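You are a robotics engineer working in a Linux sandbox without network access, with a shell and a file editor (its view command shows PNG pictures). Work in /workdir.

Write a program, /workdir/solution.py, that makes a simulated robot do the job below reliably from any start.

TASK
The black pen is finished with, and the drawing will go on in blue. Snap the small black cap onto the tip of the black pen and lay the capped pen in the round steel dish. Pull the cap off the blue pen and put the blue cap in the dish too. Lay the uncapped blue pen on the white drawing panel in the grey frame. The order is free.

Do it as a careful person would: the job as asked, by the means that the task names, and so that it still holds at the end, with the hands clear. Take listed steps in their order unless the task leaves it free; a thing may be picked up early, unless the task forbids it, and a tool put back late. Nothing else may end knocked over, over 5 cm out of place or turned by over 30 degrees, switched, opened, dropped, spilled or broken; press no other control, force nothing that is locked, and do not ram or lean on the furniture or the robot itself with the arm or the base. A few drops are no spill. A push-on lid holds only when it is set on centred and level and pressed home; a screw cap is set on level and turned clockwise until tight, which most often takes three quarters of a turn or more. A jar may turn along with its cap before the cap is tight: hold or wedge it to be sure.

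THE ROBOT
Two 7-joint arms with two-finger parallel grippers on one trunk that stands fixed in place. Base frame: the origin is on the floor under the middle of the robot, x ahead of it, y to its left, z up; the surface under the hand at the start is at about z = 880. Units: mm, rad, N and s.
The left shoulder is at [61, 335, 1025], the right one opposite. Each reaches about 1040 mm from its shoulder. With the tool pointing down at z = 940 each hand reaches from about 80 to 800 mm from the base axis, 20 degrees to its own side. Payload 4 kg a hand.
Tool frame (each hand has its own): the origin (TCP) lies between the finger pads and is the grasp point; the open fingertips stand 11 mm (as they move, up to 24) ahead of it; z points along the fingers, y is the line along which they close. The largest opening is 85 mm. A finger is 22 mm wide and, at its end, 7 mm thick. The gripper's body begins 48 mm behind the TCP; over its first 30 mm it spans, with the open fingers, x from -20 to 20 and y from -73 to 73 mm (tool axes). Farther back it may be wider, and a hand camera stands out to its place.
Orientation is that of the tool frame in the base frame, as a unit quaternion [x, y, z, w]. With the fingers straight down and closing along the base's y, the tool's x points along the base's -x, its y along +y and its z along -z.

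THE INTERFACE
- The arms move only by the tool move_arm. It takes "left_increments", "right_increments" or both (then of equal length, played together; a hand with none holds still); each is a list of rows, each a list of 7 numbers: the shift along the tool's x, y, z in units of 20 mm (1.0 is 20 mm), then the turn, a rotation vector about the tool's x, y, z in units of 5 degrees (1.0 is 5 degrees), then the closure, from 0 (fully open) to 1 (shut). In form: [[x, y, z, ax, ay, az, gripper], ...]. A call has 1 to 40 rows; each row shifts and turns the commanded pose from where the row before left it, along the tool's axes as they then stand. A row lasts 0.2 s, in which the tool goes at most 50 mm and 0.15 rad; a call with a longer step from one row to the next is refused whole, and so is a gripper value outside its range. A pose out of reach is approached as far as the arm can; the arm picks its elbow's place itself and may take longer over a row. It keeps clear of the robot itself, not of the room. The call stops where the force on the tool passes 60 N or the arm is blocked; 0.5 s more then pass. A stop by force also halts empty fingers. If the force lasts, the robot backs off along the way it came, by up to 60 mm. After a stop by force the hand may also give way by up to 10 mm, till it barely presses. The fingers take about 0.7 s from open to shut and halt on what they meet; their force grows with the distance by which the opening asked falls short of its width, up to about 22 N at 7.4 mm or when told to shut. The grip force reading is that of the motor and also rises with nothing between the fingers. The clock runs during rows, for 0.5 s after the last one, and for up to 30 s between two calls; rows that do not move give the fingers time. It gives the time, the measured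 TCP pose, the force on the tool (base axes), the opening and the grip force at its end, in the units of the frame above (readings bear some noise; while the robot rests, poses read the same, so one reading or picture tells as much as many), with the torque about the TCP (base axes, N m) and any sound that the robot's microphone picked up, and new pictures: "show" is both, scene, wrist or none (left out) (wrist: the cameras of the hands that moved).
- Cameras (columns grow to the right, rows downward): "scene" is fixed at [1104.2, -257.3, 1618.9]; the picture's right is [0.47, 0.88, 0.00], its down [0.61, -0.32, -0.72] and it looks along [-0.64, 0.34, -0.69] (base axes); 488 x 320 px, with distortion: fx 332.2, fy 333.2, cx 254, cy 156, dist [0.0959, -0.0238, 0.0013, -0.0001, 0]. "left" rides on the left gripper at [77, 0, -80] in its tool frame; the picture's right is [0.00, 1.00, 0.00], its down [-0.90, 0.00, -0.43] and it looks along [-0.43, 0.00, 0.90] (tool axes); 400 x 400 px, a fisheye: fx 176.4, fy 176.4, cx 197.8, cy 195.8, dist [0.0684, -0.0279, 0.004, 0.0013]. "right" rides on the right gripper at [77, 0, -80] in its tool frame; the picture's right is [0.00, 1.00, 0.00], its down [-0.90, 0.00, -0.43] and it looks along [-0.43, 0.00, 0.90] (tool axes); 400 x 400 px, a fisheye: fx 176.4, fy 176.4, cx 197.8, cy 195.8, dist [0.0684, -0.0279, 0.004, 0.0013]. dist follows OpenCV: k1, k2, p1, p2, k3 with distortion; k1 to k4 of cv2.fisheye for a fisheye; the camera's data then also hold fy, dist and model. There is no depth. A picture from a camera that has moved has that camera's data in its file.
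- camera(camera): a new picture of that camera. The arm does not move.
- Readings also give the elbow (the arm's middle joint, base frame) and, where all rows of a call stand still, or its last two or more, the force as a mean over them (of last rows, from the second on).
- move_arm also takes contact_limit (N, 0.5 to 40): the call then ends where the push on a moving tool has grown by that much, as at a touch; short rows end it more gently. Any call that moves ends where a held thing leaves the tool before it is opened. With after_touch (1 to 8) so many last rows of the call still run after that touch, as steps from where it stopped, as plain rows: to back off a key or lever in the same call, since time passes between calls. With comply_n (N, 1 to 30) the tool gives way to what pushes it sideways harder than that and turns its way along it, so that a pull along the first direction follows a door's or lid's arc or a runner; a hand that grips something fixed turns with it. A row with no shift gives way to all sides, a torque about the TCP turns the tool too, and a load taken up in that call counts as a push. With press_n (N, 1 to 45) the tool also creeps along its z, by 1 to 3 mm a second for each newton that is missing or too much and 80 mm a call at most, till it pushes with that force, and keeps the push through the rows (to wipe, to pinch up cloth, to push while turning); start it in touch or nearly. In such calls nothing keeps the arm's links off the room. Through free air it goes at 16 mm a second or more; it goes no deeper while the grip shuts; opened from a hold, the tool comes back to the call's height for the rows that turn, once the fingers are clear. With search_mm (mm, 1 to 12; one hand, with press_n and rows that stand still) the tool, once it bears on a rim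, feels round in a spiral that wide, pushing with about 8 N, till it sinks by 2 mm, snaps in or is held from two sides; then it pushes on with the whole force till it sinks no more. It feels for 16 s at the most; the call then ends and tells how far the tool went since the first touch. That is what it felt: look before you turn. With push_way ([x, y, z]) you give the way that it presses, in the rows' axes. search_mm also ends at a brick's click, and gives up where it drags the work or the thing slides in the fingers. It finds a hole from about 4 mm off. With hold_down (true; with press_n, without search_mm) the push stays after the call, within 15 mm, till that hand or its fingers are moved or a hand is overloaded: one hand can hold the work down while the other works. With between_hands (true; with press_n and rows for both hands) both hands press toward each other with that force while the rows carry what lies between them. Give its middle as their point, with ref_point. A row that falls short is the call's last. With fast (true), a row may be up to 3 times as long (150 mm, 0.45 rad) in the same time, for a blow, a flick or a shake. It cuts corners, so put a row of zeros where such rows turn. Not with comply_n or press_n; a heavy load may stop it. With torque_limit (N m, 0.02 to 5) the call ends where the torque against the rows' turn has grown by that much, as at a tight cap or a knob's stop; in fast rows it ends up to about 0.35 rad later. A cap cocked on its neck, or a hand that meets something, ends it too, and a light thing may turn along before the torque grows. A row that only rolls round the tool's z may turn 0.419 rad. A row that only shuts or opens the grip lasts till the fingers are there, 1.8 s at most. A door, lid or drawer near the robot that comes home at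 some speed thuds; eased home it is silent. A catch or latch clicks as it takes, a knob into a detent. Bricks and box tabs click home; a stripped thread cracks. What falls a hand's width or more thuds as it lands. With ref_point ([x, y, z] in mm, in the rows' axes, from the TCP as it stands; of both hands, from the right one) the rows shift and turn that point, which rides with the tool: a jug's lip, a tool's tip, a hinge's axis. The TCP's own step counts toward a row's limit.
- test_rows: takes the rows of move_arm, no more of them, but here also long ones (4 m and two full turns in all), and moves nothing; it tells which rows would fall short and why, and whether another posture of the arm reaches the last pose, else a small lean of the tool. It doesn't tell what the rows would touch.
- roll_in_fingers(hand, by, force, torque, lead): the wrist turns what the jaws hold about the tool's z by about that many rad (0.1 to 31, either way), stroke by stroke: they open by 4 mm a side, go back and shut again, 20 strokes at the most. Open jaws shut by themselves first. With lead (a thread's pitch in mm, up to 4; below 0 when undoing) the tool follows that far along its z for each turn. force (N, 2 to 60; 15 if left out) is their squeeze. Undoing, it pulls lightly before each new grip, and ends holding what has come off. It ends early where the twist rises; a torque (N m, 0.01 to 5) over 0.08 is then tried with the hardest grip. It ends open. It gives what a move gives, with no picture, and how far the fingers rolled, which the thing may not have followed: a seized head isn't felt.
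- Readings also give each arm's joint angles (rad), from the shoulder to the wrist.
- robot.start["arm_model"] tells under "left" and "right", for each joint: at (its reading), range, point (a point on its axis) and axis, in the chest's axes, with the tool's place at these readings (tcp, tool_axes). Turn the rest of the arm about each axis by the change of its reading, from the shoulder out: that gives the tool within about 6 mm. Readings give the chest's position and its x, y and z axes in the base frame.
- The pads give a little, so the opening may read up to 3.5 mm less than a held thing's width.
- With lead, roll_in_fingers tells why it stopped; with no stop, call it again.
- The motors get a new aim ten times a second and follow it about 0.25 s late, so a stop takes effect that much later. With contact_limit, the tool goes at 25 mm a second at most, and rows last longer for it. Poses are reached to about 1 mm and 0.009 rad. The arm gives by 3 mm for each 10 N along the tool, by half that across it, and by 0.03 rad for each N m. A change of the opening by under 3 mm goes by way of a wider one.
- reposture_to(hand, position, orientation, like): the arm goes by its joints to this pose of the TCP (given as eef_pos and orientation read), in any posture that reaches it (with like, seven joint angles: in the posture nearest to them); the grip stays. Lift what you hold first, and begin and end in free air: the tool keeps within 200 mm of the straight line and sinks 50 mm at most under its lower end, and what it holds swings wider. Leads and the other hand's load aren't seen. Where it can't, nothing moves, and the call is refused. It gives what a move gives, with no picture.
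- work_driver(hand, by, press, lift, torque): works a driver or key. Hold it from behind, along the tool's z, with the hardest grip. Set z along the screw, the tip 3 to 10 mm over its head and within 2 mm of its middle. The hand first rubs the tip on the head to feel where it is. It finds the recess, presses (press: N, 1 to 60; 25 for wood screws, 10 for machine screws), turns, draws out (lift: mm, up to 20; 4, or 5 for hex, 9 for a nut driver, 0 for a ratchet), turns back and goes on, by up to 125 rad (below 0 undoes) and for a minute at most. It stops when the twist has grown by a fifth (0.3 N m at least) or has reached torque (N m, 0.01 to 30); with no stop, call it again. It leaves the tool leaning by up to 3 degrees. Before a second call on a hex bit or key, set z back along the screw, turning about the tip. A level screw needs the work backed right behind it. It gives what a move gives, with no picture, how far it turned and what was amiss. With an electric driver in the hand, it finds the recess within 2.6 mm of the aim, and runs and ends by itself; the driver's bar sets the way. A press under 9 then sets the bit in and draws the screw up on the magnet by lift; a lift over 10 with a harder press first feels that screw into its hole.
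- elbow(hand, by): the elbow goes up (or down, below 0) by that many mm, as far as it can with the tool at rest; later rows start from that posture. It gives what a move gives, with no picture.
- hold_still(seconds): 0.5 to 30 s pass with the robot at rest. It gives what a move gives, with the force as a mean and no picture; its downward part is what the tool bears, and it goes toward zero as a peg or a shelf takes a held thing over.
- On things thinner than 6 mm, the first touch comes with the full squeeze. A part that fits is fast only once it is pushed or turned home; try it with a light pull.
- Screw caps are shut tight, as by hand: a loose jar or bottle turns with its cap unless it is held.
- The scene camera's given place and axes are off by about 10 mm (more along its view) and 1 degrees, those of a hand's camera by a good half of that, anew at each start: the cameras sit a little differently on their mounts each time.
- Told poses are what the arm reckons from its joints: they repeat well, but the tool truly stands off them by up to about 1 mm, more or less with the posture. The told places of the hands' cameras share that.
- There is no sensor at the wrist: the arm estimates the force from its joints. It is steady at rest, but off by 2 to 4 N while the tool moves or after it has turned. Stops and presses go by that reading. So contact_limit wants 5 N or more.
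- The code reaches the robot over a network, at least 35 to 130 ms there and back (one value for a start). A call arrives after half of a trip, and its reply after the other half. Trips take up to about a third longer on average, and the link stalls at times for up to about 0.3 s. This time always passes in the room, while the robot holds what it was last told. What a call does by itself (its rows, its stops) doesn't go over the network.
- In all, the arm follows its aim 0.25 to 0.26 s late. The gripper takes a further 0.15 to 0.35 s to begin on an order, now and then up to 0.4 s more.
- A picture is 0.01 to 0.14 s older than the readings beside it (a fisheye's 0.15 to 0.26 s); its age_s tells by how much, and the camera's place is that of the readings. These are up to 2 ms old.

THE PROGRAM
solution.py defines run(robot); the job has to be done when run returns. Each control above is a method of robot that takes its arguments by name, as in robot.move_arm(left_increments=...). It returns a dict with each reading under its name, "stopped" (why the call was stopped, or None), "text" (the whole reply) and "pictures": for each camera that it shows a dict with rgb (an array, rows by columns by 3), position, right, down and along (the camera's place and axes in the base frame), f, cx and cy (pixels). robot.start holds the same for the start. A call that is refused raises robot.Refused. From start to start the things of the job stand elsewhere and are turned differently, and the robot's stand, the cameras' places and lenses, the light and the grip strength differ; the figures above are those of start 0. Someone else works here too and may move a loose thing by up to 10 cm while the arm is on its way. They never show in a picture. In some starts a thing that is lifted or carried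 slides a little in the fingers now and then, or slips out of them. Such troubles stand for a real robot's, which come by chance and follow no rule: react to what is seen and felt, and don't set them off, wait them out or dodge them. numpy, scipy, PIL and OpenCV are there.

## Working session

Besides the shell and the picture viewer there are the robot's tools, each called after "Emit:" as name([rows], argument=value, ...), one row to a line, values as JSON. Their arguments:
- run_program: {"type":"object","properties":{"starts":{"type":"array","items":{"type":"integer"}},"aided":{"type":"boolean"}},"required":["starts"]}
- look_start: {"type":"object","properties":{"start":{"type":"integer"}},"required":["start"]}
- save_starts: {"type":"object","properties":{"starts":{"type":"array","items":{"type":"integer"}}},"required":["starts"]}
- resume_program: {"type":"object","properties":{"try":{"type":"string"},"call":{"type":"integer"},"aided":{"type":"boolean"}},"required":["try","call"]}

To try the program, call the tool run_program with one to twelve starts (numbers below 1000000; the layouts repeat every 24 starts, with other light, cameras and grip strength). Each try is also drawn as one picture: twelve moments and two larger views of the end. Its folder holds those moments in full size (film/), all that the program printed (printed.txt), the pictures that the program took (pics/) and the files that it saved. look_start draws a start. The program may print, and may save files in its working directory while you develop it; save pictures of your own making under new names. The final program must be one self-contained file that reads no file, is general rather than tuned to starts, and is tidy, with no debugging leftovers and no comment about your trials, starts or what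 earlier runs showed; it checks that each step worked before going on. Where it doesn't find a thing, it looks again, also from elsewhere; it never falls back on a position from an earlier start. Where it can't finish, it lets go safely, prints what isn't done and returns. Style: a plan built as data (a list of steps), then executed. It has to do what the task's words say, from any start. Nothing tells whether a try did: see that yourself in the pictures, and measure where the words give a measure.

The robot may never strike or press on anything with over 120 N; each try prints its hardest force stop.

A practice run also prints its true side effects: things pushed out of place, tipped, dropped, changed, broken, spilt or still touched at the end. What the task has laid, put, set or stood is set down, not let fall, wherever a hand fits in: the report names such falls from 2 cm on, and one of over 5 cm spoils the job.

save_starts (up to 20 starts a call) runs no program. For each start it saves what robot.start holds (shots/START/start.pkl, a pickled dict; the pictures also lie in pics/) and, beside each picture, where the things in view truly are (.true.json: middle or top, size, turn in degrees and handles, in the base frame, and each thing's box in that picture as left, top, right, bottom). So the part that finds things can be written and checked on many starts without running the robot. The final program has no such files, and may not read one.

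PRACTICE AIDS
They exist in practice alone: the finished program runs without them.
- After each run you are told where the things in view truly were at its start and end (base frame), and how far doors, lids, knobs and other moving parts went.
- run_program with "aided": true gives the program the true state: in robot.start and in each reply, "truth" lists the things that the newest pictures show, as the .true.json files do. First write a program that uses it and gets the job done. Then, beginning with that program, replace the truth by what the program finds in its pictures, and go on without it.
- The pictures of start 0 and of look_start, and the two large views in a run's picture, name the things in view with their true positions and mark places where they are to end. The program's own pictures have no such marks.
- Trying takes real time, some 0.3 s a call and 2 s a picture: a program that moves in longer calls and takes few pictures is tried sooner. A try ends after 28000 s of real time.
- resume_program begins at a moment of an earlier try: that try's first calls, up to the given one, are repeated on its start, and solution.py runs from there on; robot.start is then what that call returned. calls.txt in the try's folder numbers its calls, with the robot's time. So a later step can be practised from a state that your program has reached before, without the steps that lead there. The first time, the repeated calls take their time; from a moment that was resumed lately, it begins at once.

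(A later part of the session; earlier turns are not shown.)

```bash
cd /workdir && ls && wc -l solution.py && md5sum solution.py && cat solution.py | sed -n 1,400p
```

```text
__pycache__
build.sh
extra.py
final_022.py
grip.pkl
mounts.pkl
old
pics
runs
shots
solution.py
src
src_bak_021
start0
tools
view
1154 solution.py
f5ce9f4a6c3d260e48849e961ade80c6  solution.py
"""Cap the black pen and uncap the blue one, then lay the pens and the blue cap in their places.

Lengths are in mm and angles in degrees. A pen or cap is a "rod": the x axis of its frame
points to the pen's tip or to the cap's mouth, and the fingers close along its y axis.
"""
from collections import Counter
from functools import partial
from typing import Callable, NamedTuple

import cv2
import numpy as np
from scipy import fft, ndimage
from scipy.optimize import least_squares
from scipy.spatial.transform import Rotation

# ---------------------------------------------------------------------------- geometry

X, Y, Z = np.eye(3)


def vec(*values):
    return np.array(values, float)


def length(v):
    return np.linalg.norm(v, axis=-1)


def unit(v):
    return v / (length(v)[..., None] + 1e-12)


def turn(rotation_vector):
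    return Rotation.from_rotvec(rotation_vector, degrees=True).as_matrix()


def down(heading, pitch=0.0, roll=0.0):
    """Axes with z down and x on the heading, rolled about the heading, then with x raised by pitch."""
    return turn(heading * Z) @ turn((180 + roll) * X) @ turn(pitch * Y)


def heading_of(v):
    return np.degrees(np.arctan2(v[1], v[0]))


def towards(heading):
    return turn(heading * Z) @ X


def wrapped(angle, middle=0.0):
    return (angle - middle + 180) % 360 - 180 + middle


def lattice(*axes):
    return np.stack(np.meshgrid(*axes, indexing="ij"), -1).astype(float)


class Pose(NamedTuple):
    p: np.ndarray
    R: np.ndarray = np.eye(3)

    @property
    def axis(self):
        return self.R[:, 0]

    def out(self, points):
        return points @ self.R.T + self.p

    def into(self, points):
        return (points - self.p) @ self.R

    def moved(self, shift):
        return Pose(self.p + shift, self.R)

    def inverse(self):
        return Pose(-self.p @ self.R, self.R.T)

    def __matmul__(self, other):
        return Pose(self.out(other.p), self.R @ other.R)


def chopped(edges, count):
    """Each edge (a start and an end) cut into so many pieces."""
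    knots = np.linspace(edges[:, 0], edges[:, 1], count + 1, axis=1)
    return np.stack([knots[:, :-1], knots[:, 1:]], 2).reshape(-1, 2, edges.shape[-1])


# ---------------------------------------------------------------------------- shapes

BENCH = 880.0
ROD_RADIUS = 5.5
DISH_RADIUS, FLOOR_RADIUS, DISH_RIM, DISH_FLOOR = 74.0, 63.2, BENCH + 41.5, BENCH + 13.0
PANEL_TOP, PANEL_HALF, FRAME_WIDTH = BENCH + 5.0, vec(134, 85), 22.0
RING_AT, SHOULDER_AT, NIB_AT, CAP_HALF = -41.5, 49.5, 68.5, 13.5

# A pen is longer than the dish's floor is wide: it leans by this much from the floor to the rim.
PEN_LEAN = 13.0


class Rod:
    """A body of revolution, perhaps with a pocket clip.

    An end is (x, radius of its face); a side is (from x, radius there, to x, radius there, pieces);
    a clip is (x of its middle, angle round the axis).
    """

    def __init__(self, back, sides, front, clip=None):
        self.back, self.front, self.clip = back, front, clip
        self.sides = np.concatenate([chopped(vec(*side[:4]).reshape(1, 2, 2), side[4]) for side in sides])
        self.spine = np.outer(np.linspace(back[0], front[0], round((front[0] - back[0]) / 3)), X)

    def flank(self, across):
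        x, radius = self.sides[..., :1], self.sides[..., 1:]
        if self.clip:
            _, beside, ahead = turn(self.clip[1] * X) @ across
            radius = np.maximum(radius, (7.5 * ahead + 1.1 * abs(beside)) * (abs(x - self.clip[0]) < 10.5))
        return x * X + radius * across

    def outline(self, eye):
        """Pieces of the outline as seen from a point in the rod's frame, all running the same way round."""
        across = unit(np.cross(eye, X))
        pieces = [self.flank(across), self.flank(-across)[:, ::-1]]
        sweep = np.radians(np.linspace(40, 140, 6))[:, None]
        for (x, radius), sign in ((self.front, 1), (self.back, -1)):
            if radius:
                bulge = np.cross(across, X) * np.sign(eye[0] - x)
                arc = x * X + sign * radius * (np.cos(sweep) * across + np.sin(sweep) * bulge)
                pieces.append(np.stack([arc[:-1], arc[1:]], 1))
        return np.concatenate(pieces)


BUTT = (-68.5, 4.0)
BARREL = [(-67, 5.2, -45, 5.4, 3), (-37, 5.47, 44, 5.47, 10)]
BARE_PEN = [Rod(BUTT, BARREL + [(51, 3.5, 57.5, 3.5, 4), (58.5, 3.4, 63, 1.95, 3)], (NIB_AT, 0))]
CAPPED_PEN = [Rod(BUTT, BARREL + [(54, 5.7, 74, 5.25, 5)], (SHOULDER_AT + 2 * CAP_HALF, 4.2), (64, angle))
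              for angle in range(0, 360, 45)]
CAP = [Rod((-CAP_HALF, 4.2), [(-11, 5.25, 9, 5.7, 7), (10, 5.72, 13, 5.75, 2)], (CAP_HALF, 5.6), (-1, angle))
       for angle in range(0, 360, 45)]
CAP_ON_PEN = Pose((SHOULDER_AT + CAP_HALF) * X, turn(180 * Z))

FULL_OPENING, FINGERTIP = 85.0, 23.5
CAMERA_MOUNT = Pose(vec(77, 0, -80), turn(-25.5 * Y) @ turn(90 * Z))
GRIPPER_EDGES = vec(
    9.48, -47.74, 9.29, 9.48, -44.41, 8.94, 6.19, -42.6, 10.7, -9.37, -42.61, 10.5,
    -10.89, -42.61, 3.5, -10.93, -42.61, -22.2, 6.96, -55.83, -21.13, 7.0, -55.71, -3.03,
    11.43, -72.27, -55.75, 11.64, -73.6, -43.79, 7.01, -64.85, -32.99, 7.04, -60.67, -31.44,
    10.1, -11.4, -48.78, 10.2, -7.57, -48.84, 10.15, -4.19, -49.8, 10.28, -0.7, -50.79,
    7.25, -22.06, -53.29, 7.39, -20.37, -51.96, 7.36, -18.59, -50.89, 7.31, -16.1, -49.85,
    11.97, -72.39, -36.94, 11.99, -69.61, -35.05, 11.99, -66.0, -35.13, 10.38, -63.39, -36.22,
    11.69, -55.77, -31.91, 11.73, -53.56, -29.21).reshape(-1, 2, 3)


def gripper_outline(_eye):
    """The open gripper's outline as its own camera sees it, in tool axes about the camera's mount."""
    return chopped(np.concatenate([GRIPPER_EDGES, GRIPPER_EDGES[:, ::-1] * vec(1, -1, 1)]), 4) - CAMERA_MOUNT.p


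def hand_boxes(opening):
    """Boxes (low and high corner, tool frame) round the fingers, the palm, the wrist and, last, the camera."""
    half, tip = opening / 2, np.interp(opening, (30, 60, FULL_OPENING), (FINGERTIP, 19, 11))
    reach = np.interp(opening, (0, FULL_OPENING), (64, 75))
    finger = np.array([
        [(-11.5, half - 0.5, tip - 39), (11.5, half + 8, tip)],
        [(-8, half + 8, tip - 45), (8, half + 14, tip - 8)],
        [(-20, 0.7 * half, -80), (20, half + 14, tip - 39)],
        [(-14, half + 14, -80), (14, half + 32, tip - 45)],
        [(-14, 0, -100), (14, reach, -52)]])
    body = [[(-45, -45, -260), (45, 45, -75)], [(45, -16, -130), (98, 16, -66)]]
    return np.concatenate([finger, np.sort(finger * (1, -1, 1), axis=1), body])


# ---------------------------------------------------------------------------- seeing

class View:
    """A hand camera's picture with the camera's pose, and the boxes (frame, corners) that block its sight."""

    def __init__(self, picture, camera, blockers=()):
        self.picture, self.camera, self.blockers = picture, camera, blockers
        self.middle = vec(picture["cx"], picture["cy"])
        rgb = cv2.GaussianBlur(np.asarray(picture["rgb"], np.float32), (0, 0), 0.6)
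        self.field = min(rgb.shape[:2]) / 2
        rgb /= np.percentile(rgb[rgb.sum(2) > 12], 75, axis=0) + 1
        self.red, self.green, self.blue = np.moveaxis(rgb, 2, 0)
        self.shade = (self.red + self.green) / 2

    def project(self, points):
        q = self.camera.into(points)
        off_axis = np.hypot(q[..., 0], q[..., 1]) + 1e-9
        angle = np.arctan2(off_axis, q[..., 2])
        bent = angle * np.polyval([*self.picture["dist"][::-1], 1], np.minimum(angle, 1.4) ** 2)
        return q[..., :2] * (bent / off_axis)[..., None] * (self.picture["f"], self.picture["fy"]) + self.middle

    def sees(self, points):
        seen = length(self.project(points) - self.middle) < self.field
        for frame, boxes in self.blockers:
            eye = frame.into(self.camera.p)
            inverse_ray = np.moveaxis(1 / (frame.into(points) - eye + 1e-9), -1, 0)
            for low, high in boxes - eye:
                first, last = 0, 1
                for a, b, scale in zip(low, high, inverse_ray):
                    first = np.maximum(first, np.minimum(a * scale, b * scale))
                    last = np.minimum(last, np.maximum(a * scale, b * scale))
                seen &= first > last
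        return seen


def sample(image, pixels):
    return ndimage.map_coordinates(image, [pixels[..., 1], pixels[..., 0]], order=1, mode="nearest")


def likeness(colour, red, green, blue):
    """How well the tint of something dark suits black or blue plastic, from 0 to 1."""
    total = red + green + blue + 0.25
    blueness, redness = (2 * blue - red - green) / total, (red - blue) / total
    if colour == "blue":
        return np.clip((blueness - 0.15) / 0.2, 0, 1)
    return np.clip((0.35 - blueness) / 0.2, 0, 1) * np.clip((0.2 - redness) / 0.1, 0, 1)


def traced(view, pieces):
    """Middles and outward normals of outline pieces in the picture."""
    ends = view.project(pieces)
    along = unit(ends[..., 1, :] - ends[..., 0, :])
    return ends.mean(-2), along[..., ::-1] * (1, -1)


def contrast(view, pixels, steps):
    outer, inner = sample(view.shade, pixels + steps), sample(view.shade, pixels - steps)
    return (outer - inner) / (outer + inner + 0.05)


def edges_near(view, pixels, normals, reach):
    """The strongest dark-to-bright edge along each normal: its offset, and whether there is one."""
    offsets = np.arange(-reach, reach + 0.01, 0.125)
    line, step = pixels[:, None] + offsets[:, None] * normals[:, None], normals[:, None]
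    slope = sample(view.shade, line + step) - sample(view.shade, line - step)
    peak = offsets[slope.argmax(1)]
    weight = np.clip(slope - 0.8 * slope.max(1, keepdims=True), 1e-9, None) * (abs(offsets - peak[:, None]) < 1.3)
    offset = (weight * offsets).sum(1) / weight.sum(1)
    return offset, (abs(peak) < reach - 0.4) & (contrast(view, pixels + offset[:, None] * normals, normals) > 0.08)


def visible_pieces(view, outline, pose):
    pieces = outline(pose.into(view.camera.p))
    return pieces[view.sees(pose.out(pieces)).all(1)]


def nudged(pose, change):
    return pose @ Pose(change[:3], turn(change[3:6]))


def rough_fit(views, outline, pose, slack):
    """The change of pose, on a grid within the slack, that gives the outline the most contrast."""
    shown = []
    for view in views:
        pieces = visible_pieces(view, outline, pose)
        shown.append((view, pieces.mean(1), *traced(view, pose.out(pieces))))
    axes = []
    for span, direction in zip(slack, np.eye(6)):
        far = nudged(pose, span * direction)
        shifts = [length(view.project(far.out(points)) - pixels) for view, points, pixels, _ in shown]
        count = round(np.percentile(np.concatenate([[0], *shifts]), 80) / 3.5)
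        axes.append(span * np.arange(-count, count + 1) / (count + 0.5))
    changes = lattice(*axes).reshape(-1, 6)
    score = -0.02 * ((changes / slack) ** 2).mean(1) * sum(len(points) + 1 for _, points, _, _ in shown)
    for part in np.array_split(np.arange(len(changes)), len(changes) // 300 + 1):
        for view, points, _, normals in shown:
            placed = pose.out(points @ turn(-changes[part, 3:]) + changes[part, None, :3])
            score[part] += np.clip(contrast(view, view.project(placed), 3 * normals), -0.1, 0.35).sum(1)
    return changes[score.argmax()]


def fit(views, outline, pose, slack):
    """Fit a dark body's outline to the views. Slack bounds the shifts and turns, in the body's own axes."""
    slack = vec(*slack)
    spread = np.append(slack / 3, 0.3)
    change = np.append(rough_fit(views, outline, pose, slack), 0)
    for reach in (4.5, 3.0, 2.5):
        guess, found = nudged(pose, change), []
        for view in views:
            pieces = visible_pieces(view, outline, guess)
            pixels, normals = traced(view, guess.out(pieces))
            offset, good = edges_near(view, pixels, normals, reach)
            found.append((view, pieces[good].mean(1), (pixels + offset[:, None] * normals)[good], normals[good]))

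        def misses(trial):
            moved = nudged(pose, trial)
            gaps = [((view.project(moved.out(points)) - edges) * normals).sum(1) + trial[6]
                    for view, points, edges, normals in found]
            return np.append(0.6 * reach * np.arctan(np.concatenate(gaps) / (0.3 * reach)), trial / spread)

        change = least_squares(misses, change, x_scale=spread, max_nfev=25).x
    return nudged(pose, change)


def agreement(view, outline, pose):
    """The share of an outline's visible pieces that lie on edges of the picture."""
    pieces = visible_pieces(view, outline, pose)
    offset, good = edges_near(view, *traced(view, pose.out(pieces)), 2.5)
    return (good * np.exp(-(offset / 1.2) ** 2)).sum() / max(len(pieces), 8)


def calibrated_mount(pictures):
    """Where a camera truly sits on its hand, from pictures that show the open fingers."""
    about_mount = Pose(CAMERA_MOUNT.p)
    views = [View(picture, CAMERA_MOUNT) for picture in pictures]
    apparent = fit(views, gripper_outline, about_mount, (15, 15, 21, 0.55, 0.55, 0.55))
    return about_mount @ apparent.inverse() @ CAMERA_MOUNT


# ---------------------------------------------------------------------------- finding

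class Chart:
    """A view laid flat on a level square round a point. Its first index runs along x, its second along y."""

    def __init__(self, view, centre, half, step):
        ticks = np.arange(-half, half, step)
        self.step, self.points = step, centre + lattice(ticks, ticks, [0])[:, :, 0]
        self.seen = view.sees(self.points)
        pixels = view.project(self.points)
        self.rgb = [sample(channel, pixels) for channel in (view.red, view.green, view.blue)]

    def edges(self):
        """Edge strength, up to 1, as complex numbers whose angle is twice that of the edge's normal."""
        red, green, blue = np.log(np.add(self.rgb, 0.05))
        field, energy = 0, 0.012 ** 2
        for image in (green, 3 * ((red + blue) / 2 - green)):
            slope = ndimage.gaussian_filter(image, 1, (1, 0)) + 1j * ndimage.gaussian_filter(image, 1, (0, 1))
            field, energy = field + slope ** 2, energy + abs(slope) ** 2
        return field / energy * ndimage.binary_erosion(self.seen, iterations=2)

    def slender(self, colour):
        """From 0 to 1, where something narrow of that colour is darker than its surroundings."""
        shade = (self.rgb[0] + self.rgb[1]) * self.seen
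        disc = cv2.getStructuringElement(cv2.MORPH_ELLIPSE, (int(26 / self.step) | 1,) * 2)
        darkness = 1 - (shade + 0.1) / (cv2.morphologyEx(shade, cv2.MORPH_CLOSE, disc) + 0.1)
        return np.clip((darkness - 0.15) / 0.3, 0, 1) * likeness(colour, *self.rgb) * self.seen

    def matches(self, field, template, angles, count):
        """The best places of a template, which gives its points (x + iy) and their weights for a complex turn."""
        shape = [fft.next_fast_len(n + int(abs(template(1)[0]).max() / self.step) + 1) for n in field.shape]
        spectrum = fft.fft2(ndimage.gaussian_filter(field, 0.7).astype(np.complex64), shape)
        best, best_angle = np.zeros(field.shape), np.zeros(field.shape)
        for angle in angles:
            points, weights = template(np.exp(1j * np.radians(angle)))
            kernel = np.zeros(shape, np.complex64)
            np.add.at(kernel, tuple(np.rint(np.divide([points.real, points.imag], self.step)).astype(int)), weights)
            score = fft.ifft2(spectrum * fft.fft2(kernel).conj()).real[:field.shape[0], :field.shape[1]]
            best_angle[score > best] = angle
            best = np.maximum(best, score)
        peaks = np.argwhere(best == ndimage.maximum_filter(best, int(40 / self.step)))
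        peaks = sorted(map(tuple, peaks), key=lambda cell: -best[cell])[:count]
        return [(best[cell], self.points[cell], best_angle[cell]) for cell in peaks]


class Sighting(NamedTuple):
    quality: float
    pose: Pose = None


def best_of(sightings):
    return max(sightings, key=lambda sighting: sighting.quality, default=Sighting(0))


def edge_template(points, normals):
    return lambda spin: (points * spin, (normals * spin) ** 2 / len(points))


def dish_floor_outline(_eye):
    """The circle where the dish's dark wall meets its bright floor."""
    circle = FLOOR_RADIUS * turn(np.outer(np.arange(0, 361, 6), Z)) @ X
    return np.stack([circle[:-1], circle[1:]], 1)


def find_dish(view, centre, half):
    """The middle of the dish's floor: found by the rim, made exact by the floor's edge."""
    chart = Chart(view, vec(*centre[:2], DISH_RIM), half + DISH_RADIUS, 2)
    around = np.exp(1j * np.radians(np.arange(360)))
    quality, place, _ = chart.matches(chart.edges(), edge_template((DISH_RADIUS - 1) * around, around), [0], 1)[0]
    floor = Pose(vec(*place[:2], DISH_FLOOR))
    return Sighting(quality, fit([view], dish_floor_outline, floor, (12, 12, 1, 0.1, 0.1, 0.1)))


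def find_panel(view, centre, half):
    """The middle of the drawing panel, by the inner and outer edges of its frame; x runs along it."""
    chart = Chart(view, vec(*centre[:2], PANEL_TOP + 3), half + length(PANEL_HALF), 2.5)
    run = np.linspace(-0.95, 0.95, 70)
    points = np.concatenate([np.append(a * run + 1j * b, a + 1j * b * run)
                             for a, b in (PANEL_HALF, PANEL_HALF + FRAME_WIDTH)])
    template = edge_template(np.append(points, -points), np.repeat([1j, 1] * 4, len(run)))
    quality, place, angle = chart.matches(chart.edges(), template, range(0, 180, 2), 1)[0]
    return Sighting(quality, Pose(vec(*place[:2], PANEL_TOP), turn(angle * Z)))


def rod_quality(view, rod, colour, pose):
    """How well a view bears out a rod, by its outline and its colour."""
    across = 3 * unit(np.cross(pose.into(view.camera.p), X))
    strip = pose.out(np.concatenate([rod.spine[2:-2] + side * across for side in (-1, 0, 1)]))
    pixels = view.project(strip[view.sees(strip)])
    if not len(pixels):
```

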